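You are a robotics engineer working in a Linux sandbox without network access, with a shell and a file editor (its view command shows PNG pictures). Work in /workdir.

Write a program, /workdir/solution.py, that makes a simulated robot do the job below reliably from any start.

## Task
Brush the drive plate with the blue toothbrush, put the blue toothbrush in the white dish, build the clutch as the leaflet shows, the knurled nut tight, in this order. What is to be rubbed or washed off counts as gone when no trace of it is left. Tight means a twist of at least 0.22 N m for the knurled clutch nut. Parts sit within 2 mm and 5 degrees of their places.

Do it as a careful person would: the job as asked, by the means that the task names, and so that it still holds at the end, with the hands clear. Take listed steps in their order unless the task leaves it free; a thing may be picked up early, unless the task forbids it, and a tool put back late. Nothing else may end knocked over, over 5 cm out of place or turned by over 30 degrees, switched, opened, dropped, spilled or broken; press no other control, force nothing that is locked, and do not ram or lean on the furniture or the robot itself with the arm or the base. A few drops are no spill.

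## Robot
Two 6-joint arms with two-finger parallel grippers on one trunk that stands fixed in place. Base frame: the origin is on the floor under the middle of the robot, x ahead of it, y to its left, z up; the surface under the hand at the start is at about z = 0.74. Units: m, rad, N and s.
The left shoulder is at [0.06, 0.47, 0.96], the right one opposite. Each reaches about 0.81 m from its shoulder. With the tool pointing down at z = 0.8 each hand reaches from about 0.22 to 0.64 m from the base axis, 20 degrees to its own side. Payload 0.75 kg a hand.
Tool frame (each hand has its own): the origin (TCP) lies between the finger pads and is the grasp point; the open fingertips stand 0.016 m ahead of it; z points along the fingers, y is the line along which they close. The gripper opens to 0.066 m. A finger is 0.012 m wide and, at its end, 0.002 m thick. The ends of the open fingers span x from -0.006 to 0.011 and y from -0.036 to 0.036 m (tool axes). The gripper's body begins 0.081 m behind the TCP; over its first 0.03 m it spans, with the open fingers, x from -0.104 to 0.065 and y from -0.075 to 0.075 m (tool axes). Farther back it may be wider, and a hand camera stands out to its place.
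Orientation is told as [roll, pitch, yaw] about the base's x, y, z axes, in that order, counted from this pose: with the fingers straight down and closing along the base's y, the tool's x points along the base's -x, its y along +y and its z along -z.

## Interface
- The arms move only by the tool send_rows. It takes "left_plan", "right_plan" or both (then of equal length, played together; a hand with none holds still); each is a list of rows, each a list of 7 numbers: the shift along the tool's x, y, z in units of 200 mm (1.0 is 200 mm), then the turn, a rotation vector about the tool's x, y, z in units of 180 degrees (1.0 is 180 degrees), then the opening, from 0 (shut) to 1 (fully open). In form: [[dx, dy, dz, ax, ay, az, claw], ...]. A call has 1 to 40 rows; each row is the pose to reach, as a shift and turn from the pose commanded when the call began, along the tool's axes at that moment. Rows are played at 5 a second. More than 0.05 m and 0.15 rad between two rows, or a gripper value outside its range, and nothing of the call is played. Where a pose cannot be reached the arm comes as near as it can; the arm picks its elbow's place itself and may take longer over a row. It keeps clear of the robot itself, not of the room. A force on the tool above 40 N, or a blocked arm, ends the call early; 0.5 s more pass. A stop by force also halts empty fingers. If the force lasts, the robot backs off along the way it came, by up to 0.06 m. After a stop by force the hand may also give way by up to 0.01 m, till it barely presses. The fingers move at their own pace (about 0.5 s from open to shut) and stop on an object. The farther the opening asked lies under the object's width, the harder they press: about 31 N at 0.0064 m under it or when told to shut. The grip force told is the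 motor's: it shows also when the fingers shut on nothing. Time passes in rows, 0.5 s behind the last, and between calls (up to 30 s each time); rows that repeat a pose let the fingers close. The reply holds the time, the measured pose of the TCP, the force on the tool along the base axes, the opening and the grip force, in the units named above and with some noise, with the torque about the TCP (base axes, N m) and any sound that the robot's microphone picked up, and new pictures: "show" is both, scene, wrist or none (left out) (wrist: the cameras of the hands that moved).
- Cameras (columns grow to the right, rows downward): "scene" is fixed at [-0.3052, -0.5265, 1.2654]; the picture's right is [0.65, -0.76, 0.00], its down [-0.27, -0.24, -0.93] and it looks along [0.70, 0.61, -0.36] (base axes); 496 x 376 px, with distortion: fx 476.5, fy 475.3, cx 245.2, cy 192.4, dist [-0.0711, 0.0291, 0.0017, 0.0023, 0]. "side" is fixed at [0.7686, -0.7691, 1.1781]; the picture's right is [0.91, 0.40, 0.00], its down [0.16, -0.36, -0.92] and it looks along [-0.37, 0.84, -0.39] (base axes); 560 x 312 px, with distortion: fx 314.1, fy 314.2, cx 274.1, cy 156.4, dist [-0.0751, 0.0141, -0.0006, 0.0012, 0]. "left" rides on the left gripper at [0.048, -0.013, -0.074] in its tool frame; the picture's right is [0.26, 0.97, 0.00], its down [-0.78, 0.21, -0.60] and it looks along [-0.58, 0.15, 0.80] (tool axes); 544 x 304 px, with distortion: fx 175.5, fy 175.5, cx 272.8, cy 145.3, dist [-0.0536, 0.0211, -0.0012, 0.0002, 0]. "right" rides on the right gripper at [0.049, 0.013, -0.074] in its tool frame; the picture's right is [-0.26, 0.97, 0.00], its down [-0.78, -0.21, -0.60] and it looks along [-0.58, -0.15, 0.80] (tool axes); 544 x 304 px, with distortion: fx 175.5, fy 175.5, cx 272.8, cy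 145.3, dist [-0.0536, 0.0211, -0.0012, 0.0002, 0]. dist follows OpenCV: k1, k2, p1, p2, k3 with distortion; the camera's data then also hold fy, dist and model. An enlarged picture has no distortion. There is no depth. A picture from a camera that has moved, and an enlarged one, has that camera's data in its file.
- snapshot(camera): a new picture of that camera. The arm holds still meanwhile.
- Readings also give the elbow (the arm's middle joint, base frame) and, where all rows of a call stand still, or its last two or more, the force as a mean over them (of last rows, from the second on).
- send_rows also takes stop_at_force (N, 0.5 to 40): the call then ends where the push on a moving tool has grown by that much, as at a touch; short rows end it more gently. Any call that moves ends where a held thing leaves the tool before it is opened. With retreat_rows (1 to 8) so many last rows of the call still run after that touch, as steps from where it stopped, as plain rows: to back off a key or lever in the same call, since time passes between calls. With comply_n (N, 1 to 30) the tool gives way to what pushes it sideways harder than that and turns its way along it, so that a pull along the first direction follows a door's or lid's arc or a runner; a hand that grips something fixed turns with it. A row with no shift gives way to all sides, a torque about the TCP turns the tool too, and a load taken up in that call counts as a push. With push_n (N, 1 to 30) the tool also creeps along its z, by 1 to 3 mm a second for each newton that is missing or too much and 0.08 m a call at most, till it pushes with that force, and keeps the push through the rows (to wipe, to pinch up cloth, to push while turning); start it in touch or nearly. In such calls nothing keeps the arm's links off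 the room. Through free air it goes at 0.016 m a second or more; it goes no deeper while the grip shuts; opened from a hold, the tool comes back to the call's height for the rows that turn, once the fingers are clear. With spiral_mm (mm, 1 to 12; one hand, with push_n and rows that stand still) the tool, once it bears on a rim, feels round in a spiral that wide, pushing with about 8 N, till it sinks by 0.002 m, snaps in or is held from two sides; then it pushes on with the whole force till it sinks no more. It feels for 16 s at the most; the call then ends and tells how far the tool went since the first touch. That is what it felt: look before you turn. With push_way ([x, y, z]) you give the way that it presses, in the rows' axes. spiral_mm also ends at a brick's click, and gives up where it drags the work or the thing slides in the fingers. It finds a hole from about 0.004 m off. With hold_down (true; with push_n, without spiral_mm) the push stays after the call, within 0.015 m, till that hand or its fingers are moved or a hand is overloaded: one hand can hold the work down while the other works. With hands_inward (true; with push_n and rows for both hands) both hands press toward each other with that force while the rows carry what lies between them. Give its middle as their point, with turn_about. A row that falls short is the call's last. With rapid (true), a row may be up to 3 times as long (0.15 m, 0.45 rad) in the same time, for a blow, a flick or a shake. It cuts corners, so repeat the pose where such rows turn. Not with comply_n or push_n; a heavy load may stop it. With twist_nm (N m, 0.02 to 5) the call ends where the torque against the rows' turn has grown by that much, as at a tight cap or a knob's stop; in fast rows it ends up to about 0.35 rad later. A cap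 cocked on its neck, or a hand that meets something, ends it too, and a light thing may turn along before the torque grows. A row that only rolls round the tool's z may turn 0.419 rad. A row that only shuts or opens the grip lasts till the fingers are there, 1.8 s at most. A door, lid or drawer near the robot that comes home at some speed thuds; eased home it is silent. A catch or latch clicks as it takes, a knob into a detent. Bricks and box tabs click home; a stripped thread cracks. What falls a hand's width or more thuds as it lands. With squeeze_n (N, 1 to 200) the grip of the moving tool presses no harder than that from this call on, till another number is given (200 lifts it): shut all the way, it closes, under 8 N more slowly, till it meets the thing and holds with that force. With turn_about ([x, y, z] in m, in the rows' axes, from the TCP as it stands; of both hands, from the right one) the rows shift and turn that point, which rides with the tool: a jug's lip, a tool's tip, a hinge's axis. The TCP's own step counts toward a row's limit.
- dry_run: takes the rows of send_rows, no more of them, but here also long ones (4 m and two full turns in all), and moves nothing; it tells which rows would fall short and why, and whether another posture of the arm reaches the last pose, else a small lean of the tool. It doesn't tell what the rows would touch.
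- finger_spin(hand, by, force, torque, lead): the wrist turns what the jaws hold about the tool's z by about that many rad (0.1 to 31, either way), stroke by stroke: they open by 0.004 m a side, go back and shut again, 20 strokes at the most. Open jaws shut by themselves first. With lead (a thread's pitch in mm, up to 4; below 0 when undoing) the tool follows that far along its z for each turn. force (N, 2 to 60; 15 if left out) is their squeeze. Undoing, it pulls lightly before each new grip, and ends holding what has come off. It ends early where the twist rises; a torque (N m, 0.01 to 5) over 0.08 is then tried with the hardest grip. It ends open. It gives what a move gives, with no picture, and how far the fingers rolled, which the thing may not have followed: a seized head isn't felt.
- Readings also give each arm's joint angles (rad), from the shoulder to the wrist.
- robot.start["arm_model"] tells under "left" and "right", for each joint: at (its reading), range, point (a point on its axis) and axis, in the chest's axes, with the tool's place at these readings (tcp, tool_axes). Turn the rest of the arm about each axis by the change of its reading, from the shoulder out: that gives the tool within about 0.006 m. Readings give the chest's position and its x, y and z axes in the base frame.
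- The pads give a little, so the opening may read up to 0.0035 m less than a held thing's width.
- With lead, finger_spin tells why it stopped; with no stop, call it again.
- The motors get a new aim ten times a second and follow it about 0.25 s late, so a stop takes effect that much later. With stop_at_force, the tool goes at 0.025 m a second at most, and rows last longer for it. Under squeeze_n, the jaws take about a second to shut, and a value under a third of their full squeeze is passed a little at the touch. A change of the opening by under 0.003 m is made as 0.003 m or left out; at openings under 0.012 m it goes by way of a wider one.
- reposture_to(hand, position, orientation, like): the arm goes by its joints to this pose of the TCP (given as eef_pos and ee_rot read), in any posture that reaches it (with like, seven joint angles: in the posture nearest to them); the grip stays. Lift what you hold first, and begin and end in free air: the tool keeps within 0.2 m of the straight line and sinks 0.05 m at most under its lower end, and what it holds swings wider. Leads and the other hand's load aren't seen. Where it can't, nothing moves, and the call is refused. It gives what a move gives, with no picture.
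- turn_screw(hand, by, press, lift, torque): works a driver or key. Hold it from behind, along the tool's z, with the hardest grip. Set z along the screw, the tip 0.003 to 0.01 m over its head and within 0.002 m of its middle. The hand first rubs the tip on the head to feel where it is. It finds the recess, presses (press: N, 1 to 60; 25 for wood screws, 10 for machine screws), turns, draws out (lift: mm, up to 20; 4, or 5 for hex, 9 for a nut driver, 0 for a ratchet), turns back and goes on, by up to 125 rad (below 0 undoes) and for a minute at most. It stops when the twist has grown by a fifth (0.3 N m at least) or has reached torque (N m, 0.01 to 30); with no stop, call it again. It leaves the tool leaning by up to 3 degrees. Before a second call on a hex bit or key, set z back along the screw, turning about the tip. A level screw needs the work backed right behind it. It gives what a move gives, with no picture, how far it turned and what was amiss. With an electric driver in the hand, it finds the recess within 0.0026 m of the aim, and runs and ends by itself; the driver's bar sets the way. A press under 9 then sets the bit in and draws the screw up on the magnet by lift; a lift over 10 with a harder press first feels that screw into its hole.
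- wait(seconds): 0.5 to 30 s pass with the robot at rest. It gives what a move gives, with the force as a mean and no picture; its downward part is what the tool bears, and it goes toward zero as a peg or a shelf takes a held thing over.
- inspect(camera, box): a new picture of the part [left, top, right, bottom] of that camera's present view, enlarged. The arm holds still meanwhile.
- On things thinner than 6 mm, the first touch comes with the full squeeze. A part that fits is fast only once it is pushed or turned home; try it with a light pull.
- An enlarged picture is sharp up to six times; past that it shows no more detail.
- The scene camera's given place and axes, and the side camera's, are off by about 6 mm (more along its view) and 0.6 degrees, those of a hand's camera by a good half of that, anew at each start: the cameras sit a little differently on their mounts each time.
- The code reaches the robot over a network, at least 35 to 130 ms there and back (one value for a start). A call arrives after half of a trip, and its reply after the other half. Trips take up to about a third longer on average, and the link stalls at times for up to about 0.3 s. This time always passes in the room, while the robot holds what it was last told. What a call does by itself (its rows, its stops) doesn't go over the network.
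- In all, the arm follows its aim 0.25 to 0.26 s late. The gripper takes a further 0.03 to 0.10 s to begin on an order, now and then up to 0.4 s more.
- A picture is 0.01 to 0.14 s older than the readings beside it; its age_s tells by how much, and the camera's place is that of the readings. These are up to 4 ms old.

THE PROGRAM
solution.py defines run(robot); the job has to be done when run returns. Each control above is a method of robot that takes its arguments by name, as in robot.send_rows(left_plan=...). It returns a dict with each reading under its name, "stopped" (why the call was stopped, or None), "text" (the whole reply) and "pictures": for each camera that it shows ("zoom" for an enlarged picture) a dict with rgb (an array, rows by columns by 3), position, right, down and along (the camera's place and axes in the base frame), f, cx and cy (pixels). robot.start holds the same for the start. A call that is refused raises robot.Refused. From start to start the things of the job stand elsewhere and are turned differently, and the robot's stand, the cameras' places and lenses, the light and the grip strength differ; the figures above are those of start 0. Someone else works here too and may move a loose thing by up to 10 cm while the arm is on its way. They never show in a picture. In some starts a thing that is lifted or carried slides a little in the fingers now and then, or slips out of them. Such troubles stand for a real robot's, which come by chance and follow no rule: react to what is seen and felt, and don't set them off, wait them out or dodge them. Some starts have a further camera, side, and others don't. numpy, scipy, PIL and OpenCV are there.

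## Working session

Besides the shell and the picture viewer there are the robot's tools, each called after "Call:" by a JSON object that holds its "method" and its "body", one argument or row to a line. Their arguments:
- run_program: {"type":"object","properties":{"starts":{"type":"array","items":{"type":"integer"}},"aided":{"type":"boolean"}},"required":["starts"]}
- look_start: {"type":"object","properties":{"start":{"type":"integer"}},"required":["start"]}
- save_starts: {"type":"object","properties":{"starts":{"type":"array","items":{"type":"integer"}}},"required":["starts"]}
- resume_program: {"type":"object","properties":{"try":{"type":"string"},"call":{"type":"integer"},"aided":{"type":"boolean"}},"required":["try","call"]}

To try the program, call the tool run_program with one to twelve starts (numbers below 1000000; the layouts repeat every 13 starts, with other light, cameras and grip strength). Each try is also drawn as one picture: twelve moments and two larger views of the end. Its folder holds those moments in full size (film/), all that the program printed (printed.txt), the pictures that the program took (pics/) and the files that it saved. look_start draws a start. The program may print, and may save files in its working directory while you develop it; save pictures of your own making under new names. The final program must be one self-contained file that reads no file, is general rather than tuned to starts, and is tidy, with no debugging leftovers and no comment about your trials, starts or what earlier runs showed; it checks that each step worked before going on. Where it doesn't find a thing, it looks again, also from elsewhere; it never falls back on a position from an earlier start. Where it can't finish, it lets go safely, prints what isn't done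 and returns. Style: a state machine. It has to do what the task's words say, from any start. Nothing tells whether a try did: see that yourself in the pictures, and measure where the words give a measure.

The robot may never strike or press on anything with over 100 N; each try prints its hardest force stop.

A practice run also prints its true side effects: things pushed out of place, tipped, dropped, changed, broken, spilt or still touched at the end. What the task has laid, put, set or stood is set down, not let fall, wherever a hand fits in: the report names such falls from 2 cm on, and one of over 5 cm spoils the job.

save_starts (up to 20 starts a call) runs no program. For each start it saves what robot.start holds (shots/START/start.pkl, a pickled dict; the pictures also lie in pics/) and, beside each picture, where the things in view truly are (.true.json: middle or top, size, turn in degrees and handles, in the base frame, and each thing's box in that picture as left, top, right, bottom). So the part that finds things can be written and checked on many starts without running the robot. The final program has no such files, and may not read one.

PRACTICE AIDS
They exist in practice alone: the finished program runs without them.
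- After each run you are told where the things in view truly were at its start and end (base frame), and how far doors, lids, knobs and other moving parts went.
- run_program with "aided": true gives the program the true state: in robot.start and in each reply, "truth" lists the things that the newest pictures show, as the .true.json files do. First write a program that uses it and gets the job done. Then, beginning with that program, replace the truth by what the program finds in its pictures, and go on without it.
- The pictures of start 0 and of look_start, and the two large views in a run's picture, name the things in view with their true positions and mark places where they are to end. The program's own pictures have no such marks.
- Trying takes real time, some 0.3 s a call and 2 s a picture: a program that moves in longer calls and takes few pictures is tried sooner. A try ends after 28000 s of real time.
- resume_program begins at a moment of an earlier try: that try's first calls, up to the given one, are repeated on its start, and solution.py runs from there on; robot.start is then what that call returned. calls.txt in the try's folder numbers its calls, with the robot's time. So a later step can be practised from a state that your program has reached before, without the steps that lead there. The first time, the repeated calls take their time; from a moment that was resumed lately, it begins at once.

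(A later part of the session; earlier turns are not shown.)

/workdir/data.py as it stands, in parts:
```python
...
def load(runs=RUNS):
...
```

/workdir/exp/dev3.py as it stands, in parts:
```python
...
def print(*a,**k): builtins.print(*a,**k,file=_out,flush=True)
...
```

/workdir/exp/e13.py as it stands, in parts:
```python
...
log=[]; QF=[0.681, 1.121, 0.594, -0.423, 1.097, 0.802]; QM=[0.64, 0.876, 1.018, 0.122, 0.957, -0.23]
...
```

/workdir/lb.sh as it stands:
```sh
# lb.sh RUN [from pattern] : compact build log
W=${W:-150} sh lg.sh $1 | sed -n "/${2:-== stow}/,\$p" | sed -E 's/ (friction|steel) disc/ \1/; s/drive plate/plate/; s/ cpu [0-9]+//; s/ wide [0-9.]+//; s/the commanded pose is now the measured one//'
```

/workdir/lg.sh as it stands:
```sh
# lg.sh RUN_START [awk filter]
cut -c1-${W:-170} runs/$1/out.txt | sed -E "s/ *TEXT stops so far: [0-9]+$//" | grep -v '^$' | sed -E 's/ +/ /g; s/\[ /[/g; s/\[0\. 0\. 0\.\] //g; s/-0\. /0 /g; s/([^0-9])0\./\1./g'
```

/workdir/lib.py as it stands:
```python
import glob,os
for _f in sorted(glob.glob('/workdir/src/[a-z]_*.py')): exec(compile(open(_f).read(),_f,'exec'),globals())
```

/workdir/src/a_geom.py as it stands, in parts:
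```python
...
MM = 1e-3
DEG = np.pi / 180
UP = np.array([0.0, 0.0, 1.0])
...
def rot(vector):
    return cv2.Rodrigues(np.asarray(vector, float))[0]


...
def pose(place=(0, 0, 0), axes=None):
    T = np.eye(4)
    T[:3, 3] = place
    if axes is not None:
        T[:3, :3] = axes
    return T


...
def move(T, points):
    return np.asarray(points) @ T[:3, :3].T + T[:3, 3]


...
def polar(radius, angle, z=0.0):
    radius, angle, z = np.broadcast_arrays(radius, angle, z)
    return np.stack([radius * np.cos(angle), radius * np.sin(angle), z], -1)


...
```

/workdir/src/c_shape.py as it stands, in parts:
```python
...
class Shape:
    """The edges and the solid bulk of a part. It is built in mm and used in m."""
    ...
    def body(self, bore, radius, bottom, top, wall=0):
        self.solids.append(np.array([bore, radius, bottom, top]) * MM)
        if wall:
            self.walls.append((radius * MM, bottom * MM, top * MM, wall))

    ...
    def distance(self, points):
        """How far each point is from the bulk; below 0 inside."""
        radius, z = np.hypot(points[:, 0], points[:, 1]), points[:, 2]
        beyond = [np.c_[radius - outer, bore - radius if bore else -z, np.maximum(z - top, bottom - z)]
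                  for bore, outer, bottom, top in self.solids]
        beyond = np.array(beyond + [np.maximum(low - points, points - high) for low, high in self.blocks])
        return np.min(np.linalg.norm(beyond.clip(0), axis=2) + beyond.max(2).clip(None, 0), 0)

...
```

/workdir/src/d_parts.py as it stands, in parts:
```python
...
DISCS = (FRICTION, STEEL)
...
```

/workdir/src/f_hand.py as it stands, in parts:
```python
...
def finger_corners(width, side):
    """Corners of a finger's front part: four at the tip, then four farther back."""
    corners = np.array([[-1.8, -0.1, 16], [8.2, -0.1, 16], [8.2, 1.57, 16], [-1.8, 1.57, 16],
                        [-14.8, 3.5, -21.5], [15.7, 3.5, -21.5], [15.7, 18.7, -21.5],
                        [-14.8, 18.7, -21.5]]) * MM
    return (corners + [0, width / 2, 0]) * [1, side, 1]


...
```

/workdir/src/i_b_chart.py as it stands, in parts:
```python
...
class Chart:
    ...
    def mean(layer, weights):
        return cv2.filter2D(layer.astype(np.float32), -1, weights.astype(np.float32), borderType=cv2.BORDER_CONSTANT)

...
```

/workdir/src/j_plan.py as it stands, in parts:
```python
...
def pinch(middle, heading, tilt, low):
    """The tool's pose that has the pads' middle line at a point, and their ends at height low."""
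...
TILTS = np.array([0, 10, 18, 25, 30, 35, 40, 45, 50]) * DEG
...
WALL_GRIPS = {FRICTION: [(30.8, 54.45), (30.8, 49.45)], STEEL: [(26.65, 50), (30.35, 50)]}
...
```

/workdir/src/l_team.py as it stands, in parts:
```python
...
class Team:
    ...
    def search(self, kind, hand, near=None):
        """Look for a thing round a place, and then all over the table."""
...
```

```bash
cd /workdir
ls runs | tail -12; sh lb.sh 026_start24 '== stow' | head -150
```

```text
025_start16
025_start18
025_start22
026_start24
026_start27
026_start29
026_start33
027_start0
028_start0
029_start13
030_start15
030_start28
== stow t=751 
 60 sight dish .98 63 [-1.2 -1.9 -.7 -.1 . 2.6] T(495,-284,4) d[-2 3 5] y-112/-21 tNone
 place t40 h 120 s.517
 61 hold toothbrush .84 37 [.2 -1.6 -2. -.1 -1.3 -.2] w10.9 T(493,-282,26) d[1 3 2] y150/151 t176
 set [.2 .4 2.6] [-6.6 -2. 5.4] w10.9
 62 sight toothbrush 1.00 147 [4.1 -1.7 .7 -4.8 -3. .1] T(493,-281,8) d[-2 2 2] y150/151 t176
 63 sight dish 1.00 114 [.1 -.8 .3 . -.1 -.1] T(495,-284,4) d[-2 2 6] y-112/-21 tNone
== clear_jig t=780 
== take_part t=780 friction
 64 sight friction .98 262 [-1.9 -1.1 -.8 -.6 -.5 -2. ] T(584,332,16) d[-7 5 -1] y-93/-2 t0
 65 sight disc rest .68 59 [-1.9 .5 .1 0 . -4.1] 
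 cost .1 grip left t10 h 17 s.513 w24 
 66 sight friction .95 188 [-.1 -.3 .4 .1 .1 . ] T(584,332,16) d[-7 5 0] y-93/-2 t0
 take [-.1 -.4 -.8] [-.8 -.7 1.8] w34.9
 closed [.3 -.5 -1.1] [4. -1.3 2.8] w23.4
 67 hold friction .97 162 [.1 -.3 0 .2 -.1 .1] w23.4 T(580,333,40) d[-8 5 0] y-92/-2 t1
== fit_part t=814 friction
 place t10 h -7 s.504
 68 hold friction .96 161 [.4 -.3 .2 . .1 0 ] w23.4 T(520,171,111) d[-5 4 0] y-135/-44 t0
 69 hold friction .95 158 [.3 -.3 .1 .1 -.2 -.1] w23.4 T(520,170,65) d[-5 4 0] y-135/-45 t5
 70 sight jig .83 95 [-.5 -.1 .8 0 . . ] 
 disc [.09 .11 -.71] yaw -.1 dip 5.0 [.7 .3 3.1]
== check_seat t=835 
 71 sight friction .93 168 [.2 .3 .2 .1 .2 .1] T(520,170,48) d[-6 5 0] y-135/-44 t0
== take_part t=835 steel
 72 sight steel .95 296 [-.4 .5 . .1 0 -27.4] T(579,-46,15) d[-2 5 0] y-88/-27 t0
 73 sight disc rest .67 60 [-1.6 .1 0 . 0 4.6] 
 cost 5.1== shift t=841 
 shiftplan left steel c 6.4 ('(466,-25) lean 4', 't44 h -53 s.548')
 shiftplan right steel c 1.6 ('(478,34) lean 4', 't26 h -17 s.558')
 74 sight plate .89 299 [.7 .3 -.3 .1 0 -.1] T(388,18,17) d[-3 4 0] y-116/-116 t0
 75 sight steel .94 296 [.1 -2.1 -.2 0 -.1 -.5] T(579,-46,15) d[-3 3 0] y-88/-28 t0
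 shiftplan right steel c 1.6 ('(478,33) lean 4', 't26 h -17 s.558')
 grip right t30 h -35 s.567 w23 
 76 sight steel .96 207 [-.2 -.5 .3 . -.3 -.1] T(579,-46,15) d[-3 3 0] y-88/-28 t0
 take [-.1 .3 .1] [-6. -5.9 1.2] w33.9
 closed [2.1 1. 1.2] [2.5 2.2 -1.1] w22.1
 77 hold steel .88 151 [1.7 1.2 1.6 .4 -.4 0 ] w22.1 T(577,-48,41) d[-3 3 0] y-88/-28 t1
 78 hold steel .96 163 [.8 -.2 -.1 -.1 0 0 ] w22.1 T(482,30,24) d[-3 3 0] y-60/0 t4
 set [.6 -.2 .5] [-5.3 -5.6 2.4] w22.1
== take_part t=949 steel
 79 sight steel .91 273 [1. .8 .2 -.4 . .8] T(483,31,5) d[-3 4 0] y-60/1 t5
 cost .6 grip left t15 h 20 s.567 w23 
 80 sight steel .93 238 [-.1 .4 .1 . .1 .1] T(483,31,5) d[-3 4 0] y-60/1 t5
 take [-1.3 1. -1.4] [-3. 5. 1.5] w33.9
 take [-1. .8 -1.2] [-3.6 4.4 1.6] w33.9
 take [1.6 -1.3 1.9] [-1.7 2.1 1.7] w33.9
 take [1. -1.2 1.9] [.6 .9 1. ] w33.9
 take [-2. 1.9 -2.8] [-4.7 4.3 2.3] w33.9
 closed [-.2 . .2] [-4.2 5.5 -1.1] w22.1
 81 hold steel .94 184 [2. -.8 3. .2 -.3 .1] w22.1 T(482,34,27) d[-3 4 0] y-60/1 t5
== fit_part t=999 steel
 place t18 h 37 s.516
 82 hold steel .86 172 [-.1 .3 .1 -.1 -.1 . ] w22.1 T(519,169,108) d[-6 5 1] y-30/30 t1
 83 hold steel .91 182 [-.3 0 .3 . 0 -.1] w22.1 T(519,169,67) d[-5 5 0] y-30/30 t5
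 84 sight jig .79 88 [.3 0 .7 -.1 -.3 .1] 
 disc [.13 -1.57 2.59] yaw -.0 dip 5.0 [.5 -.7 2.2]
 disc [-.36 -2.02 2.09] yaw .0 dip 5.0 [.9 -.8 1.8]
 disc [-.68 -1.6 2.56] yaw -.1 dip 5.0 [-.8 -1.5 2.4]
 disc [-1.41 -1.86 2.04] yaw .0 dip 5.0 [.6 -2.4 2.2]
 disc [-.93 -1.93 2.07] yaw -.3 dip 5.0 [. -2.9 3.1]
 disc [-1.07 -1.69 2.38] yaw -.4 dip 5.0 [-.7 -1.5 2.4]
 disc [-.62 -1.35 3.16] yaw -.4 dip 5.0 [.1 -2.1 3. ]
 disc [-.34 -1.22 3.54] yaw -.6 dip 5.0 [.3 -2.3 4.8]
== check_seat t=1043 
 85 sight steel .88 154 [1.3 .4 -.3 .1 .4 .1] T(520,170,51) d[-5 6 0] y-30/31 t0
== take_part t=1043 friction
 86 sight friction .98 260 [-.8 -.6 -.3 -.4 .2 20.8] T(594,521,16) d[-10 5 -1] y-115/21 t0
 87 sight disc rest .72 70 [1.1 .3 .2 0 . -2.3] 
 cost .2 grip left t10 h -34 s.523 w24 
 88 sight friction .92 151 [-.1 -.7 .1 -.2 .2 .1] T(594,521,16) d[-10 5 0] y-115/21 t0
 take [-.1 -1. .6] [-.1 .5 2.4] w34.9
 closed [.4 -.9 .3] [1.9 .6 1.8] w23.4
 89 hold friction .95 139 [.3 -.2 .2 . -.1 .4] w23.4 T(589,520,38) d[-10 5 0] y-115/21 t2
== fit_part t=1060 friction
 place t10 h -16 s.522
 90 hold friction .97 143 [.3 -.4 -.3 -.3 -.1 -.1] w23.4 T(521,171,111) d[-6 4 0] y-135/0 t0
 91 hold friction .94 139 [.1 -.4 .2 0 0 0 ] w23.4 T(519,171,65) d[-6 4 0] y-135/1 t3
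 92 sight jig .72 64 [.3 .4 -.2 .4 .1 .2] 
 disc [.45 .1 .43] yaw -.0 dip 2.8 [1. -1.2 1.7]
== check_seat t=1084 
 93 sight friction .95 173 [.6 -.1 -.5 -.1 0 -.1] T(520,170,53) d[-5 5 0] y-135/1 t0
== take_part t=1084 plate
 94 sight plate .91 303 [.5 0 -.1 -.1 .2 .5] T(388,18,17) d[-4 3 0] y-116/-115 t0
 cost .0 grip left t 0 h -1 s.556 w28 
 95 sight plate .89 282 [. -.1 0 -.1 .2 . ] T(388,18,17) d[-4 3 0] y-116/-116 t0
 take [.2 .4 -.4] [-1. 1.1 1.9] w46.1
 closed [.1 .2 -.4] [-2.6 2.4 2.7] w30.4
 96 hold plate .83 205 [. .2 -.2 1.2 -.3 .2] w30.1 T(384,24,33) d[-4 3 0] y-115/-115 t1
== fit_part t=1102 plate
 place t 1 h 3 s.553
 97 hold plate .74 184 [.3 .3 0 .4 -.1 .2] w30.1 T(518,171,111) d[-6 4 1] y-89/-89 t1
 98 hold plate .72 180 [.2 .1 -.1 .1 -.1 0 ] w30.1 T(520,170,124) d[-5 4 0] y-90/-89 t0
 99 sight jig .88 21 [-.2 -.4 -1.2 -.2 . .2] 
 peck [1. -.4 -2.7] [.3 -.7 -1.1] w30.1
 peck [-1.3 .2 -7. ] [-.2 .2 . ] [-.5 .2 . ] [-.1 -.4 -1.6] w30.1
 peck [.4 -.2 -4.3] [1.5 -.7 -1.5] w30.1
 settle [.3 0 .1] [-4.2 2.7 -.9] w30.1
== check_seat t=1135 
 100 sight plate .90 256 [0 .3 .4 . .4 .1] T(520,170,69) d[-5 4 1] y-90/-89 t0
== take_part t=1135 spring
 101 sight spring .99 80 [.3 4.3 . . . .3] T(564,420,11) d[-9 5 0] y68/0 t0
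 cost .0 grip left t 0 h -9 s.500 w10 
 102 sight spring .91 76 [.2 . .2 . . . ] T(564,420,11) d[-9 5 0] y68/0 t0
 take [.2 -1.1 .6] [-.3 .5 .9] w25.9
 closed [.1 .3 .4] [2.3 .2 .1] w10.2
 103 hold spring .78 36 [-.2 .6 -.1 0 -.2 -.1] w10.2 T(559,421,35) d[-9 5 1] y68/0 t1
== fit_part t=1156 spring
 place t 0 h -8 s.537
 104 hold spring .94 43 [-.1 . 0 .1 . -.1] w10.2 T(491,149,85) d[-5 4 1] y38/-30 t1
 105 hold spring .89 41 [.4 -.1 . 0 -.1 . ] w10.2 T(489,148,73) d[-5 4 1] y37/-30 t0
 106 sight plate .86 171 [. 0 .3 0 . 0 ] T(520,170,69) d[-5 4 0] y-90/-89 t0
 peck [.5 -.2 -3. ] [-2.3 1. 5.3] w10.2
 settle [.6 -.3 .8] [.9 -.5 6.7] w10.2
== check_seat t=1181 
 107 sight spring 1.00 61 [.2 .1 .4 .2 .5 . ] T(489,148,66) d[-5 4 1] y37/-30 t0
== take_part t=1181 spring
 108 sight spring .96 79 [1. -1.2 .1 . 0 0 ] T(463,261,11) d[-6 4 0] y-78/0 t0
 cost .1 grip left t 0 h 42 s.449 w10 
 109 sight spring .95 78 [-.6 .1 .1 .1 0 0 ] T(463,261,11) d[-7 4 0] y-78/0 t0
 take [-.8 -.2 .8] [.7 .2 1.9] w25.9
 closed [.1 .9 1. ] [-.5 1. .2] w10.2
 110 hold spring .91 40 [1.2 .3 .3 -1. -.9 0 ] w10.2 T(460,264,38) d[-6 4 1] y-78/0 t1
== fit_part t=1200 spring
 place t 1 h -1 s.548
 111 hold spring .93 42 [.1 0 -.4 .3 .3 0 ] w10.2 T(538,205,80) d[-6 5 0] y-123/-45 t1
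 112 hold spring .93 41 [0 -.1 -.2 -.1 .1 .1] w10.2 T(539,203,73) d[-6 4 0] y-123/-45 t0
 113 sight plate .84 157 [-.1 .1 -.2 0 .1 0 ] T(520,170,69) d[-5 4 0] y-90/-89 t0
 peck [.4 .1 -3. ] [-1.2 -.1 5.9] w10.2
 settle [.5 .1 .7] [-1.4 1.2 7.6] w10.2
== check_seat t=1228 
 114 sight spring .94 55 [0 .1 .5 0 .6 . ] T(539,203,66) d[-5 5 1] y-123/-45 t0
== take_part t=1228 spring
 115 sight spring .98 80 [1.9 -.3 . . . . ] T(492,331,11) d[-7 4 0] y48/0 t0
 cost .0 grip left t 0 h 3 s.449 w10 
 116 sight spring .96 79 [0 .2 .1 . 0 . ] T(492,331,11) d[-7 4 0] y48/0 t0
 take [.5 0 -.3] [.5 . 2. ] w25.9
 closed [.1 .1 -.7] [1. -.7 1.2] w10.2
 117 hold spring .91 40 [.1 0 -.1 -.1 0 . ] w10.2 T(489,332,40) d[-7 4 1] y48/0 t1
== fit_part t=1250 spring
 place t 0 h 0 s.518
 118 hold spring .84 36 [.1 -.1 -.1 -.1 -.1 -.1] w10.2 T(506,207,81) d[-6 5 1] y33/-15 t1
 119 hold spring .91 40 [-.2 -.5 -.3 .2 .1 -.1] w10.2 T(506,206,73) d[-6 4 0] y42/-15 t0
 120 sight plate .93 125 [.2 -.3 -.1 . . -.1] T(520,170,69) d[-5 4 0] y-90/-89 t0
 peck [.7 .2 -2.7] [1.4 .2 7. ] w10.2
 settle [.7 .2 1.1] [-1.4 .9 6.2] w10.2
== check_seat t=1276 
 121 sight spring .94 61 [.4 .4 .8 .2 .4 . ] T(507,205,66) d[-6 4 1] y42/-15 t0
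== take_part t=1276 spring
 122 sight spring .99 80 [.7 -.3 0 . . 0 ] T(476,295,11) d[-7 4 0] y-77/0 t0
```

```bash
cd /workdir && cat > s13.py <<'E'
from lib import *
np.set_printoptions(precision=1,suppress=True,linewidth=190)
def dense(width):
    out=[]
    for side in (1,-1):
        c=finger_corners(width,side); tip,back=c[:4],c[4:]
        for t in np.arange(0,1.8,0.03):
            q=tip+t*(back-tip)
            for u in np.arange(0,1,0.05): out.append(q+u*(np.roll(q,1,0)-q))
    return np.vstack(out)
stud=Shape(); stud.body(0,7.85,54.65,88.5); stud.body(0,5.85,88.5,102.5)
for kind in DISCS:
  for inner,outer in WALL_GRIPS[kind]:
    for low in (-1.2,):
      for extra in (0,6):
        print(kind.name,inner,'low',low,'open',extra)
        for dip in (0,3,5):
            row=[]
            for tilt in TILTS:
                G=pinch(polar((inner+outer)/2*MM,0,kind.height/2),np.pi/2,tilt,low*MM)
                P=move(G,dense((outer-inner+extra)*MM))
                top=55*MM+0.6*MM-low*MM
                T=pose(UP*(top-dip*DEG*inner*MM),rot(np.cross([1,0,0],UP)*dip*DEG))
                row.append(stud.distance(move(T,P)).min()/MM)
            print('   dip',dip,np.array(row))
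print(TILTS/DEG)
E
python3 s13.py
```

```text
friction disc 30.8 low -1.2 open 0
   dip 0 [ 1.8  2.4  3.2  3.9  4.5  5.4  7.1  9.2 10. ]
   dip 3 [-0.6 -0.1  0.5  1.2  1.9  3.   5.2  7.4  8.3]
   dip 5 [-1.8 -1.6 -1.  -0.3  0.3  1.4  4.2  6.1  7.2]
friction disc 30.8 low -1.2 open 6
   dip 0 [-0.7 -0.1  0.5  1.2  1.8  2.9  4.9  6.5  7.4]
   dip 3 [-2.5 -1.9 -1.5 -1.  -0.5  0.6  3.4  4.7  5.9]
   dip 5 [-4.  -3.4 -2.9 -2.5 -2.  -0.5  2.5  3.6  4.9]
friction disc 30.8 low -1.2 open 0
   dip 0 [ 1.8  2.4  3.2  3.9  4.5  5.4  7.1  9.2 10. ]
   dip 3 [-0.6 -0.1  0.5  1.2  1.9  3.   5.2  7.4  8.3]
   dip 5 [-1.8 -1.6 -1.  -0.3  0.3  1.4  4.2  6.1  7.2]
friction disc 30.8 low -1.2 open 6
   dip 0 [-0.7 -0.1  0.5  1.2  1.8  2.9  4.9  6.5  7.4]
   dip 3 [-2.5 -1.9 -1.5 -1.  -0.5  0.6  3.4  4.7  5.9]
   dip 5 [-4.  -3.4 -2.9 -2.5 -2.  -0.5  2.5  3.6  4.9]
steel disc 26.65 low -1.2 open 0
   dip 0 [-1.3 -0.8 -0.4  0.2  0.8  1.8  4.2  5.6  6.6]
   dip 3 [-3.1 -2.9 -2.3 -1.9 -1.3 -0.1  2.7  3.9  5.2]
   dip 5 [-4.5 -3.9 -3.6 -3.2 -2.7 -1.1  1.8  2.7  4.3]
steel disc 26.65 low -1.2 open 6
   dip 0 [-3.3 -2.8 -2.3 -2.1 -1.5 -0.4  2.2  3.   4.2]
   dip 3 [-5.3 -4.8 -4.5 -3.8 -3.4 -1.8  0.4  1.4  3. ]
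   dip 5 [-5.4 -5.3 -5.6 -4.8 -4.4 -2.5 -0.5  0.5  2.2]
steel disc 30.35 low -1.2 open 0
   dip 0 [1.4 2.  2.7 3.4 4.1 5.  6.8 8.9 9.8]
   dip 3 [-0.9 -0.5 -0.1  0.7  1.4  2.6  5.   7.1  8.2]
   dip 5 [-2.1 -1.6 -1.1 -0.7 -0.3  1.   3.9  5.8  7.1]
steel disc 30.35 low -1.2 open 6
   dip 0 [-0.8 -0.5 -0.   0.7  1.3  2.4  4.6  6.2  7.2]
   dip 3 [-2.9 -2.4 -1.9 -1.5 -1.   0.2  3.1  4.4  5.7]
   dip 5 [-4.3 -3.8 -3.4 -2.7 -2.1 -0.8  2.2  3.3  4.8]
[ 0. 10. 18. 25. 30. 35. 40. 45. 50.]
```

```bash
cd /workdir && for r in 026_start33 026_start27; do echo $r; W=130 sh lb.sh $r '== stow' | awk '/== take_part.*steel/{p=1} /take_part.*plate/{p=0} p' | grep -E 'disc \[|place|grip|check_seat|Trouble|closed|sight steel' | head -48; done; grep -h -B7 -A3 'disc \[' runs/02[45]_*/out.txt | grep -E 'place|disc \[|fit_part' | cut -c1-90 | awk '/place/{pl=$0;n=0} /fit_part/{k=$NF} /disc \[/{n++; if(n<3) print k,pl,$0}' | sed -E 's/ +/ /g' | head -40
```

```text
026_start33
 70 sight steel .97 296 [-.4 -.3 . .1 -.2 -23. ] T(556,-103,15) d[-3 6 0] y-84/-23 t0
 73 sight steel .96 294 [. -.2 -.2 .1 -.2 -.1] T(556,-103,15) d[-3 6 0] y-84/-23 t0
 grip right t10 h -27 s.570 w23 
 74 sight steel .92 185 [.3 .1 -.1 .1 -.4 -.1] T(556,-103,15) d[-3 6 0] y-84/-23 t0
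 closed [-1. .8 -.5] [5. 3.7 .8] w22.1
 77 sight steel .89 271 [-.5 -.1 -.2 -.2 .2 -1.2] T(437,-31,5) d[-4 3 0] y-31/29 t5
 cost .9 grip left t14 h 50 s.563 w23 
 78 sight steel .96 206 [-.2 .2 -.5 .1 -.2 .2] T(437,-31,5) d[-5 3 -1] y-31/29 t5
 closed [.9 -1.3 -.4] [.8 .1 3. ] w22.1
 place t18 h -26 s.536
 disc [1.67 -.75 2.48] yaw .0 dip 5.0 [.3 . 2.2]
 disc [1.23 -.14 2.15] yaw .4 dip 5.0 [1.2 .2 3.7]
 disc [1.7 1.32 1.38] yaw .6 dip 5.0 [2.6 -1. 3. ]
 disc [1.2 2.45 1.57] yaw .7 dip 5.0 [-.2 1.9 3.3]
 disc [1.47 .04 2.46] yaw .7 dip 5.0 [-.3 .9 2.4]
 disc [1.05 .17 3.08] yaw .8 dip 5.0 [1.4 1.3 3.2]
 disc [1.5 .77 2.35] yaw .8 dip 5.0 [2.3 -.1 3.1]
 disc [1.2 2.34 2.08] yaw .8 dip 5.0 [.3 2.2 2.9]
== check_seat t=912 
 83 sight steel .92 195 [.5 4.4 4.8 -.3 -.2 .9] T(522,124,56) d[-4 3 0] y-89/-29 t0
 84 sight steel .91 266 [.2 4.6 4.9 . -.1 .9] T(522,124,56) d[-4 3 0] y-89/-29 t0
 85 sight steel .88 238 [.2 3.8 4.5 .1 -.1 1. ] T(522,124,56) d[-4 2 -1] y-89/-29 t0
Trouble: the steel does not sit in its place.
 86 sight steel .97 274 [-.2 .8 .7 .1 -.1 -.2] T(522,124,56) d[-4 3 0] y-89/-29 t0
 cost 6.6 grip left t 0 h 66 s.538 w20 flush
 87 sight steel .96 163 [0 -1. -.6 .4 .1 .1] T(522,124,56) d[-5 2 -1] y-89/-29 t0
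 closed [1.1 -1.1 1. ] [-.9 1.1 6. ] w19.0
 place t 1 h 65 s.541
 disc [1.53 -.85 1.9 ] yaw -.0 dip 3.2 [.4 -.5 2.1]
 disc [.56 -.02 1.1 ] yaw .2 dip 3.2 [.4 -.8 1.5]
 disc [.19 -.08 1.15] yaw .0 dip 3.2 [1.7 -.6 .7]
== check_seat t=980 
 92 sight steel .99 149 [-.7 -.4 0 .6 -.2 -.4] T(520,120,51) d[-5 3 0] y-90/-31 t0
 cost .2 grip left t10 h 20 s.470 w24 
 closed [1.1 .3 .1] [-.4 .2 2. ] w23.2
 place t10 h -3 s.537
 disc [.09 -1.08 .05] yaw -.0 dip 3.1 [.7 -.9 1.2]
 disc [.18 .18 -.46] yaw -.1 dip 3.1 [1.2 -.5 1.8]
== check_seat t=1032 
026_start27
 71 sight steel .91 287 [-.1 .8 .5 0 -.1 16.6] T(697,-146,15) d[-1 -1 1] y-104/17 t0
 74 sight steel .91 290 [.2 . . 0 -.1 0 ] T(697,-146,15) d[-1 -1 0] y-104/17 t0
 grip right t40 h 17 s.577 w23 
 75 sight steel .94 275 [-.6 .5 -1.8 -.2 .1 -.1] T(697,-146,15) d[-2 -1 -2] y-104/17 t0
 closed [1. 1.1 2.3] [-.8 -.7 -.9] w22.1
 78 sight steel .99 280 [.3 1.8 -.5 -.5 -.1 -.6] T(417,-2,5) d[-1 0 -1] y-135/-16 t5
 cost 3.0 grip left t34 h -55 s.558 w23 
 79 sight steel .90 199 [-.8 -1.1 .3 -.3 .1 0 ] T(417,-2,5) d[-2 -1 0] y-135/-16 t5
 closed [.5 -.3 -.4] [-5.3 4.8 .8] w22.1
 place t30 h 33 s.584
 disc [2.1 1.02 2.61] yaw .1 dip 5.0 [.8 -.4 1.8]
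 disc [1.22 .04 4.18] yaw .3 dip 5.0 [1.1 -.2 3.1]
 disc [.73 .39 3.17] yaw .3 dip 5.0 [-3.5 2.3 2.1]
 disc [.38 1. .84] yaw .4 dip 5.0 [-.2 -1.1 7.5]
 disc [.01 .72 2.02] yaw .2 dip 5.0 [-.4 -.7 2.4]
 disc [1.08 .02 3.87] yaw .3 dip 5.0 [1.5 -.5 1.9]
 disc [.63 1.03 1.31] yaw .3 dip 5.0 [1.6 -1.2 3. ]
 disc [-3.94 -.39 2.15] yaw .1 dip 5.0 [-11.3 8. 5.4]
== check_seat t=985 
 84 sight steel .70 99 [1.9 2.3 3. -.1 1.6 .8] T(615,71,56) d[0 0 -2] y-30/90 t0
 85 sight steel .95 250 [.5 4.1 4.3 -.1 .1 .4] T(615,71,56) d[-2 -2 0] y-30/90 t0
 86 sight steel .91 237 [1.1 4.6 4. 0 .1 .3] T(615,71,56) d[-2 -1 -1] y-30/90 t0
Trouble: the steel does not sit in its place.
 87 sight steel .91 245 [-.6 -.3 .4 .1 0 .1] T(615,71,56) d[-2 -2 0] y-30/90 t0
 grip left t40 h 33 s.555 w23 flush
 88 sight steel .90 175 [.9 .1 -.2 -.3 -.2 . ] T(615,71,56) d[-2 -1 0] y-30/90 t0
 closed [-.3 -1.5 1.3] [-3. 1.3 5.3] w21.8
 place t39 h 33 s.560
Trouble: the steel slipped out of the hand.
 91 sight steel .00 0 [-4.3 -25.4 5.8 -6.9 -.6 -29.8] T(626,54,55) d[18 11 -48] y-33/60 t7
Trouble: no steel is to be found.
Trouble: no steel is to be found.
Trouble: no steel is to be found.
Trouble: no steel is to be found.
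Trouble: no steel is to be found.
Trouble: no steel is to be found.
disc place t10 h -11 s0.483 disc [0.06 0.3 0.17] yaw -0.1 dip 5.0 [ 1.8 -1. 0.9]
disc place t40 h 89 s0.499 disc [1.45 0.07 1.7 ] yaw 0.2 dip 5.0 [ 0.8 -0.5 2.2]
disc place t40 h 89 s0.499 disc [ 0.84 -0.39 1.35] yaw 0.5 dip 5.0 [-0.3 -0.5 2. ]
disc place t 2 h -11 s0.529 disc [ 0.03 -0.15 0.11] yaw 0.0 dip 3.2 [ 1.6 -0.7 4.3]
disc place t 1 h -1 s0.529 disc [ 0.41 -1.08 0.3 ] yaw 0.1 dip 4.0 [ 0.1 -1.5 6.2]
disc place t 1 h -1 s0.529 disc [-0.28 0.54 0.43] yaw -0.1 dip 4.0 [-0.4 0.7 5.8]
```

```bash
cd /workdir && cat > z3.py <<'E'
import pickle,sys,numpy as np
np.set_printoptions(precision=2,suppress=True,linewidth=190)
for r in sys.argv[1:]:
    M=pickle.load(open(f'runs/{r}/log.pkl','rb'))['moves']
    for h in('left','right'):
        L=np.array([m['lag'] for m in M if m['hand']==h])*180/np.pi
        if len(L)<10: continue
        L=L[len(L)//3:]
        print(r,h,'sag',L[:,:,0].mean(0),'play',L[:,:,1].mean(0),'j1 down %.2f+-%.2f'%((L[:,1].sum(1)).mean(),L[:,1].sum(1).std()))
E
python3 z3.py 026_start24 026_start27 026_start29 026_start33
```

```text
026_start24 left sag [-0.06 -0.71  0.52 -0.39 -0.38  0.1 ] play [0.09 0.53 0.14 0.08 0.15 0.1 ] j1 down -0.18+-0.27
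026_start24 right sag [ 0.02 -0.4   0.21  0.17 -0.38  0.07] play [0.09 0.68 0.24 0.08 0.13 0.11] j1 down 0.28+-0.15
026_start27 left sag [ 0.17 -0.03 -0.25 -0.45  0.18  0.35] play [0.08 0.5  0.35 0.08 0.19 0.07] j1 down 0.47+-0.54
026_start27 right sag [ 0.07 -0.63  0.49 -0.46 -0.35  0.29] play [0.1  0.62 0.25 0.07 0.15 0.11] j1 down -0.00+-0.35
026_start29 left sag [-0.02 -0.54  0.35 -0.44 -0.43  0.27] play [0.08 0.44 0.12 0.1  0.1  0.09] j1 down -0.10+-0.26
026_start29 right sag [ 0.04 -0.49  0.12 -0.64 -0.2   0.31] play [0.09 0.75 0.33 0.08 0.14 0.11] j1 down 0.26+-0.17
026_start33 left sag [-0.   -0.79  0.85 -0.14 -0.59  0.06] play [0.1  0.67 0.13 0.07 0.1  0.11] j1 down -0.12+-0.35
026_start33 right sag [ 0.06 -0.28  0.02 -0.1  -0.12  0.13] play [0.09 0.7  0.38 0.08 0.15 0.1 ] j1 down 0.42+-0.13
```

```bash
cd /workdir && grep -l '== stow' runs/*/out.txt | wc -l; for f in runs/02[4-6]_*/out.txt; do echo $f $(grep -c '^  closed' $f) takes; grep -E -B2 'slipped|left the tool' $f | cut -c1-170 | sed -E 's/ +/ /g' | head -12; done; ls runs/026_start24 | grep -v '^d' ; cat runs/026_start24/printed.txt | tail -20
```

```text
10
runs/024_start104/out.txt 19 takes
== fit_part t=1152 cpu 51 friction disc
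 place t10 h 7 s0.490
 TEXT stopped in row 5 (left hand): the held thing left the tool; the commanded pose is now the measured one
Trouble: the friction disc slipped out of the hand.
runs/024_start105/out.txt 10 takes
runs/024_start109/out.txt 4 takes
runs/024_start111/out.txt 21 takes
 TEXT stops so far: 1
 closed [ 2.1 -0.4 1.4] [-2.2 3.8 4.2] w18.6
 TEXT stops so far: 1 | stopped in row 3 (left hand): the held thing left the tool; the commanded pose is now the measured one
Trouble: the steel disc slipped out of the hand.
--
 TEXT stops so far: 1
 closed [ 2.4 -2.9 2.3] [0.1 1.4 5.6] w17.0
 TEXT stops so far: 1 | stopped in row 4 (left hand): the held thing left the tool; the commanded pose is now the measured one
Trouble: the steel disc slipped out of the hand.
--
== fit_part t=1344 cpu 50 steel disc
 place t11 h -4 s0.546
runs/025_start14/out.txt 14 takes
 take [-0.2 -0.4 1.3] [-5.2 5.7 7.2] w32.2
 closed [ 3.3 -0.5 1.4] [-3.1 4.6 3.5] w18.5
 TEXT stopped in row 5 (left hand): the held thing left the tool; the commanded pose is now the measured one
RESULT bad 10 1 16 the steel disc slipped out of the hand
--
RESULT ok 10 0 200 w 22.0 22.0 [ 0.8 -0.3 -0.8 -0.4 -0.2 -0.1] [ 0.3 0. -0.1 0. -0.2 -0.1] 31.0
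 73 hold steel disc 0.86 175 [-0.9 0.2 -0.1 -0.1 0.3 0.1] w22.0 wide 0.87 T(410,17,27) d[-2 -1 0] y-165/-45 t1
 TEXT stopped in row 8 (left hand): the held thing left the tool; the commanded pose is now the measured one
RESULT bad 10 0 200 the steel disc slipped out of the hand
--
 take [-0.4 0.1 1.5] [-4.9 6.8 7.7] w32.6
 closed [ 0.9 -0.2 1.8] [-2.7 3. 4.3] w18.4
runs/025_start16/out.txt 1 takes
runs/025_start18/out.txt 17 takes
 take [ 0.7 -0.5 0.4] [-2.5 4.1 4.1] w31.9
 closed [ 1.8 -2.7 1.3] [-1.6 2.6 7.6] w17.0
 TEXT stopped in row 4 (left hand): the held thing left the tool; the commanded pose is now the measured one
RESULT bad 10 1 200 the steel disc slipped out of the hand
--
 take [-0.1 0.4 0.6] [-4.1 6.3 6.3] w34.4
 closed [ 0.6 -3.3 0.6] [-2.2 4.6 5.1] w22.6
 TEXT stopped in row 5 (left hand): the held thing left the tool; the commanded pose is now the measured one
RESULT bad 10 0 9 the steel disc slipped out of the hand
--
 take [0.2 0.9 0.8] [-4. 7.5 9.7] w32.5
 closed [ 0.9 -1.2 1.2] [-2.2 2.9 4.8] w18.9
runs/025_start22/out.txt 16 takes
 take [ 0.8 -0.3 1.1] [-5.8 7.5 6.5] w32.3
 closed [ 1.4 -2.7 2.5] [-3. 2.1 6. ] w16.8
 TEXT stopped in row 5 (left hand): the held thing left the tool; the commanded pose is now the measured one
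RESULT bad 10 1 200 the steel disc slipped out of the hand
--
 take [0. 1.2 0.9] [-4.7 7.7 9. ] w35.1
 closed [ 3.6 -1.4 1. ] [-0.7 2.3 6.8] w22.7
 TEXT stopped in row 6 (left hand): the held thing left the tool; the commanded pose is now the measured one
RESULT bad 10 0 9 the steel disc slipped out of the hand
--
 take [ 0.8 -0.7 0.7] [-3.1 4.8 4.2] w33.2
 closed [ 1.5 -2.2 0.8] [-3.1 2.5 4.6] w18.8
runs/026_start24/out.txt 16 takes
 take [ 1. -0.2 0.9] [0.8 0.7 1.8] w32.0
 closed [ 0.1 -0.9 -0.4] [-1.1 -0.7 0. ] w11.2
 TEXT stopped in row 7 (right hand): the held thing left the tool; the commanded pose is now the measured one
Trouble: the toothbrush slipped out of the hand.
runs/026_start27/out.txt 6 takes
 place t39 h 33 s0.560
 90 hold steel disc 0.90 196 [ 0.1 0.2 0.2 0.1 0. -0. ] w21.8 wide 0.90 T(618,70,112) d[-1 -1 0] y-30/90 t0
 TEXT stopped in row 4 (left hand): the held thing left the tool; the commanded pose is now the measured one
Trouble: the steel disc slipped out of the hand.
runs/026_start29/out.txt 7 takes
runs/026_start33/out.txt 16 takes
calls.txt
film
film.png
log.pkl
out.txt
pics
printed.txt
solution.py
```

```bash
cd /workdir && for f in runs/02[4-6]_*/out.txt; do echo $f; grep -E ' hold ' $f | sed -E 's/\[ */[/; s/ +/ /g' | python3 -c "
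import sys,re
for l in sys.stdin:
    m=re.search(r'\[([^\]]*)\]',l); v=[float(x) for x in m.group(1).split()]
    if max(abs(x) for x in v[:3])>2.5 or max(abs(x) for x in v[3:])>3: print('   ',l.strip()[:120])
" | head -12; done
```

```text
runs/024_start104/out.txt
    35 hold toothbrush 0.36 0.30 15 [0.3 5.8 0.6 -0.2 0.8 -9.7] w11.1 wide 0.90 T(405,-93,83) d[-3 8 18] y56/46 t167
    37 hold toothbrush 0.40 0.29 15 [1.9 2.5 -1.1 -0.2 -0.5 -5.1] w10.7 wide 0.88 T(402,-91,74) d[-3 3 14] y57/50 t174
    47 hold toothbrush 0.43 0.35 18 [-0.3 3.4 0.8 -0.2 0.2 -5.1] w10.7 wide 0.92 T(374,-117,58) d[-6 2 28] y59/51 t174
    62 hold toothbrush 0.31 0.24 12 [2.1 7. -0.8 -0.1 -0.8 -11.3] w10.7 wide 0.90 T(357,-92,75) d[-5 6 11] y62/50 t170
    64 hold toothbrush 0.49 0.90 45 [-0. -1.1 -2.8 -0.1 -2. -0. ] w10.7 wide 0.90 T(352,-90,69) d[-2 -1 9] y63/61 t177
    70 hold toothbrush 0.50 0.88 42 [-4.1 -0.7 -0.5 -0.2 -0.4 -0.1] w10.7 wide 0.89 T(521,-233,24) d[-5 -1 9] y31/29 t166
    85 hold steel disc 0.18 0.75 140 [0.3 -0.1 -2.7 3. -1.5 -12.3] w22.2 wide 0.74 T(520,219,109) d[1 0 0] y-31/78 t3
    95 hold steel disc 0.50 0.91 170 [-0.3 0.2 -0.7 -1.5 0.9 15.3] w17.0 wide 0.91 T(508,219,78) d[ 1 -1 0] y0/120 t0
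    103 hold friction disc 0.33 0.92 132 [-1.3 1.5 0. 0.1 -0.4 -5.2] w17.0 wide 0.91 T(496,594,45) d[ 0 -2 0] y-93/-3 t1
    117 hold drive plate 0.51 0.81 190 [-0.6 0.1 -0.9 0.1 -0.4 4.6] w30.0 wide 0.83 T(518,218,122) d[0 0 0] y-85/-86 t1
runs/024_start105/out.txt
runs/024_start109/out.txt
    39 hold toothbrush 0.39 0.22 11 [1.9 6.2 -0.8 -0.1 -0.9 -9. ] w11.0 wide 0.90 T(349,-80,87) d[-1 10 14] y62/53 t167
    41 hold toothbrush 0.38 0.42 20 [0.7 3.8 1.6 0.1 0.9 -3.8] w10.6 wide 0.96 T(343,-74,72) d[-3 5 19] y62/57 t175
    42 hold toothbrush 0.27 0.10 5 [0.7 -17.1 1.7 -0.1 1. 19.6] w10.6 wide 0.31 T(199,38,98) d[ -4 -16 -29] y27/44 t144
    44 hold toothbrush 0.24 0.30 16 [0.4 -15.5 1.5 0. 0.8 16.2] w10.6 wide 0.39 T(338,-57,107) d[ 7 -15 -28] y62/76 t145
    46 hold toothbrush 0.35 0.10 5 [2. -13.9 1.5 -0. 0.6 17.3] w10.6 wide 0.39 T(343,-60,101) d[ 8 -8 -21] y66/80 t153
    63 hold toothbrush 0.44 0.34 18 [2.7 7.7 0.5 -0.1 0.3 -10.7] w10.6 wide 0.88 T(227,-38,46) d[-5 6 20] y68/58 t177
    66 hold toothbrush 0.52 0.92 44 [1.6 0.1 -2.8 0.3 -1.8 -0.3] w10.6 wide 0.92 T(222,-36,56) d[-1 1 11] y71/70 t178
runs/024_start111/out.txt
    35 hold toothbrush 0.28 0.25 13 [2.3 -10. 1.7 0. 1.1 15.5] w11.2 wide 0.61 T(397,-151,92) d[ 2 -7 -14] y54/71 t145
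    37 hold toothbrush 0.32 0.23 11 [2.9 11.8 1. 0.1 0.7 -15.4] w11.2 wide 0.27 T(393,-159,73) d[-7 13 23] y54/43 t166
    39 hold toothbrush 0.33 0.24 12 [3.6 12.5 -0.3 -0.1 -0.1 -17.2] w11.2 wide 0.31 T(391,-159,72) d[-7 13 21] y54/41 t166
    41 hold toothbrush 0.36 0.24 12 [2.8 12.1 0. 0.1 0.2 -15.7] w11.2 wide 0.33 T(382,-155,73) d[-7 13 24] y55/44 t167
    43 hold toothbrush 0.37 0.21 10 [3.1 11.7 -0.1 0.1 0.3 -15.5] w11.2 wide 0.38 T(386,-157,75) d[-6 13 22] y55/44 t166
    45 hold toothbrush 0.26 0.24 12 [2.6 12. 0.1 -0. 0.3 -15.1] w11.2 wide 0.29 T(386,-156,72) d[-6 13 24] y55/44 t168
    47 hold toothbrush 0.40 0.32 16 [2.6 11.5 0.2 -0.1 0.2 -14.9] w11.2 wide 0.31 T(386,-158,69) d[-6 13 23] y55/44 t167
    53 hold toothbrush 0.34 0.22 11 [2.6 12.6 -0.2 0.1 0.2 -15.8] w11.2 wide 0.29 T(390,-159,77) d[-8 13 23] y54/43 t168
    54 hold toothbrush 0.23 0.31 15 [-3.1 7.4 -5. -0.7 -2.6 -12.6] w11.2 wide 0.48 T(266,-33,34) d[-21 11 18] y-5/-15 t175
    56 hold toothbrush 0.29 0.32 16 [1. 13.1 -0.9 -0.1 -0.6 -16.2] w10.9 wide 0.37 T(338,-113,48) d[-15 1 33] y60/48 t168
    58 hold toothbrush 0.19 0.23 9 [1.3 17.4 -0.4 -0.1 -0.2 -14.2] w11.2 wide 0.02 T(414,-181,57) d[-19 6 37] y49/40 t177
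    64 hold toothbrush 0.30 0.54 24 [1.9 3.7 0.7 0. 0.6 -2.4] w11.5 wide 0.42 T(424,-317,24) d[18 3 8] y179/-177 t176
runs/025_start14/out.txt
    43 hold toothbrush 1.00 48 [-0.3 -0.1 -3.1 0.1 -2.2 -0. ] w11.2 wide 1.00 T(491,-188,79) d[-4 -2 4] y43/44 t168
    115 hold steel disc 0.79 142 [3.8 6.4 0.1 -0. 0.1 -19.3] w16.7 wide 0.92 T(390,332,32) d[0 0 0] y-26/-33 t0
runs/025_start16/out.txt
runs/025_start18/out.txt
runs/025_start22/out.txt
    80 hold steel disc 0.47 96 [2.9 -4.2 0.8 -2.1 -0.3 18.5] w16.8 wide 0.89 T(334,80,28) d[0 2 1] y-44/82 t1
runs/026_start24/out.txt
    41 hold toothbrush 0.89 41 [0.3 -1.4 3.6 -0.3 1.7 0.4] w10.9 wide 0.91 T(441,-87,99) d[-5 1 2] y55/55 t156
    45 hold toothbrush 0.90 40 [-0.2 -0.1 2.8 -0.3 1.8 -0.3] w10.9 wide 0.90 T(449,-94,103) d[-5 1 4] y53/53 t153
    51 hold toothbrush 0.80 36 [-0.5 -0.6 3.2 -0.3 2. 0.1] w10.9 wide 0.84 T(428,-94,104) d[-5 1 4] y56/56 t145
    81 hold steel disc 0.94 184 [2. -0.8 3. 0.2 -0.3 0.1] w22.1 wide 0.94 T(482,34,27) d[-3 4 0] y-60/1 t5
runs/026_start27/out.txt
    37 hold toothbrush 1.00 48 [1. 0.8 -2.9 0.1 -2.1 -0.2] w10.9 wide 1.00 T(464,-196,84) d[-3 -2 1] y42/43 t169
    76 hold steel disc 0.85 163 [1.3 0.7 3.3 0.1 -0.6 -0.2] w22.1 wide 0.86 T(694,-145,39) d[-2 -1 1] y-103/17 t1
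runs/026_start29/out.txt
runs/026_start33/out.txt
    110 hold spring 0.96 59 [2.1 -0.6 2.9 -0.2 0.3 -0.2] w10.4 wide 0.96 T(664,230,43) d[-4 2 -1] y-115/0 t0
```

```bash
cd /workdir && W=130 sh lb.sh 026_start33 '== stow' | awk '/== check_seat t=980/{p=1} /take_part.*spring/{p=0} p' | tail -32; python3 - <<'E'
import pickle
for r in ('026_start33','026_start24'):
    L=pickle.load(open(f'/workdir/runs/{r}/log.pkl','rb'))['log']; last=None
    for i,l in enumerate(L):
        t=l['truth']; t=t if isinstance(t,list) else t['things']
        s=[(x['name'][:5],round(x['centre'][2]*1e3),x['yaw']) for x in t if x['name'] in('friction disc','drive plate','steel disc') and 'centre' in x and x['centre'][2]>.78 and x['centre'][2]<.812]
        if s and s!=last and len(s)>=3: print(r,i,l['tag'],s); last=s
E
```

```text
 take [1. .4 1.7] [1.3 1. 1.7] w35.0
 take [1.4 .4 .4] [.4 .4 1.6] w35.0
 closed [1.1 .3 .1] [-.4 .2 2. ] w23.2
 96 hold friction .95 161 [.5 -.7 -.1 . .1 -.5] w23.2 T(547,500,43) d[-3 2 0] y-71/19 t1
== fit_part t=1001 friction
 place t10 h -3 s.537
 97 hold friction .95 162 [-.4 .4 -.5 .1 . 0 ] w23.2 T(523,123,113) d[-4 4 0] y-135/-45 t1
 98 hold friction .92 155 [-.5 .5 -.3 0 -.2 . ] w23.2 T(520,120,64) d[-4 4 0] y-135/-45 t3
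 99 sight jig .81 89 [.7 .5 . -.4 -1.1 -.1] 
 disc [.09 -1.08 .05] yaw -.0 dip 3.1 [.7 -.9 1.2]
 disc [.18 .18 -.46] yaw -.1 dip 3.1 [1.2 -.5 1.8]
== check_seat t=1032 
 100 sight friction .89 179 [-.3 .1 .2 -.1 .2 -.3] T(520,120,53) d[-5 4 1] y-135/-46 t0
== take_part t=1032 plate
 101 sight plate .89 301 [.7 -2.2 -.2 -.1 -.1 -1.5] T(342,-31,17) d[-4 4 0] y144/143 t0
 cost .4 grip left t10 h -51 s.549 w28 
 102 sight plate .88 263 [-.5 .2 -.2 . -.1 .1] T(342,-31,17) d[-4 4 0] y144/143 t0
 take [.5 .6 -.2] [.3 -.5 1.2] w45.9
 closed [-.5 1.7 -.6] [-3.5 6. .1] w30.5
 103 hold plate .75 160 [-.8 -.9 .1 .3 -.2 -.3] w30.5 T(341,-27,37) d[-4 4 0] y144/144 t1
== fit_part t=1056 plate
 place t10 h 52 s.556
 104 hold plate .57 121 [.3 -.4 -.1 . .1 . ] w30.5 T(518,119,119) d[-5 3 1] y-90/-90 t1
 105 hold plate .58 123 [.3 -.5 -.5 . -.1 . ] w30.5 T(519,119,127) d[-5 3 1] y-90/-90 t1
 106 sight jig .81 13 [-.2 -.4 -.3 -.1 0 -.3] 
 peck [.8 -.8 -2.8] [-1.4 .7 -1.8] w30.5
 peck [.5 -1.5 -2.3] [. -.3 -1.5] w30.5
 peck [.3 .3 -3.3] [. .2 . ] [-.3 .7 . ] [.9 -1.5 -.1] w30.5
 settle [1.3 -.6 3.1] [-3.7 2.5 8.9] w30.5
 settle [.2 0 .9] [-5.7 4.9 -.7] w30.5
== check_seat t=1097 
 107 sight plate .84 229 [.3 -.6 .4 -.1 . 2.8] T(520,120,69) d[-5 3 1] y-87/-87 t0
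026_start33 96 hold_friction disc [('frict', 788, -135.0), ('steel', 791, -90.0), ('frict', 783, -71.0)]
026_start33 98 hold_friction disc [('frict', 788, -135.0), ('steel', 791, -90.0), ('frict', 804, -135.0)]
026_start33 100 sight_friction disc [('frict', 788, -135.0), ('steel', 791, -90.0), ('frict', 793, -135.0)]
026_start33 104 hold_drive plate [('frict', 788, -135.0), ('steel', 791, -90.0), ('frict', 796, -142.0)]
026_start33 107 sight_drive plate [('drive', 809, -87.0), ('frict', 788, -135.0), ('steel', 791, -90.0), ('frict', 793, -140.0)]
026_start33 114 sight_spring [('drive', 809, -87.0), ('frict', 788, -136.0), ('steel', 791, -90.0), ('frict', 793, -140.0)]
026_start33 149 sight_spring [('drive', 809, -87.0), ('frict', 788, -135.0), ('steel', 791, -90.0), ('frict', 793, -139.0)]
026_start33 156 sight_spring [('drive', 809, -87.0), ('frict', 788, -135.0), ('steel', 791, -90.0), ('frict', 793, -140.0)]
026_start33 163 sight_spring cover [('drive', 809, -87.0), ('frict', 788, -135.0), ('steel', 791, -90.0), ('frict', 793, -139.0)]
026_start33 172 sight_knurled nut [('drive', 809, -87.0), ('frict', 788, -135.0), ('steel', 791, -90.0), ('frict', 793, -140.0)]
026_start24 91 hold_friction disc [('frict', 788, -135.0), ('steel', 791, -30.0), ('frict', 805, -135.0)]
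026_start24 93 sight_friction disc [('frict', 788, -135.0), ('steel', 791, -30.0), ('frict', 793, -135.0)]
026_start24 97 hold_drive plate [('frict', 788, -135.0), ('steel', 791, -30.0), ('frict', 793, -136.0)]
026_start24 100 sight_drive plate [('drive', 809, -90.0), ('frict', 788, -135.0), ('steel', 791, -30.0), ('frict', 793, -136.0)]
```

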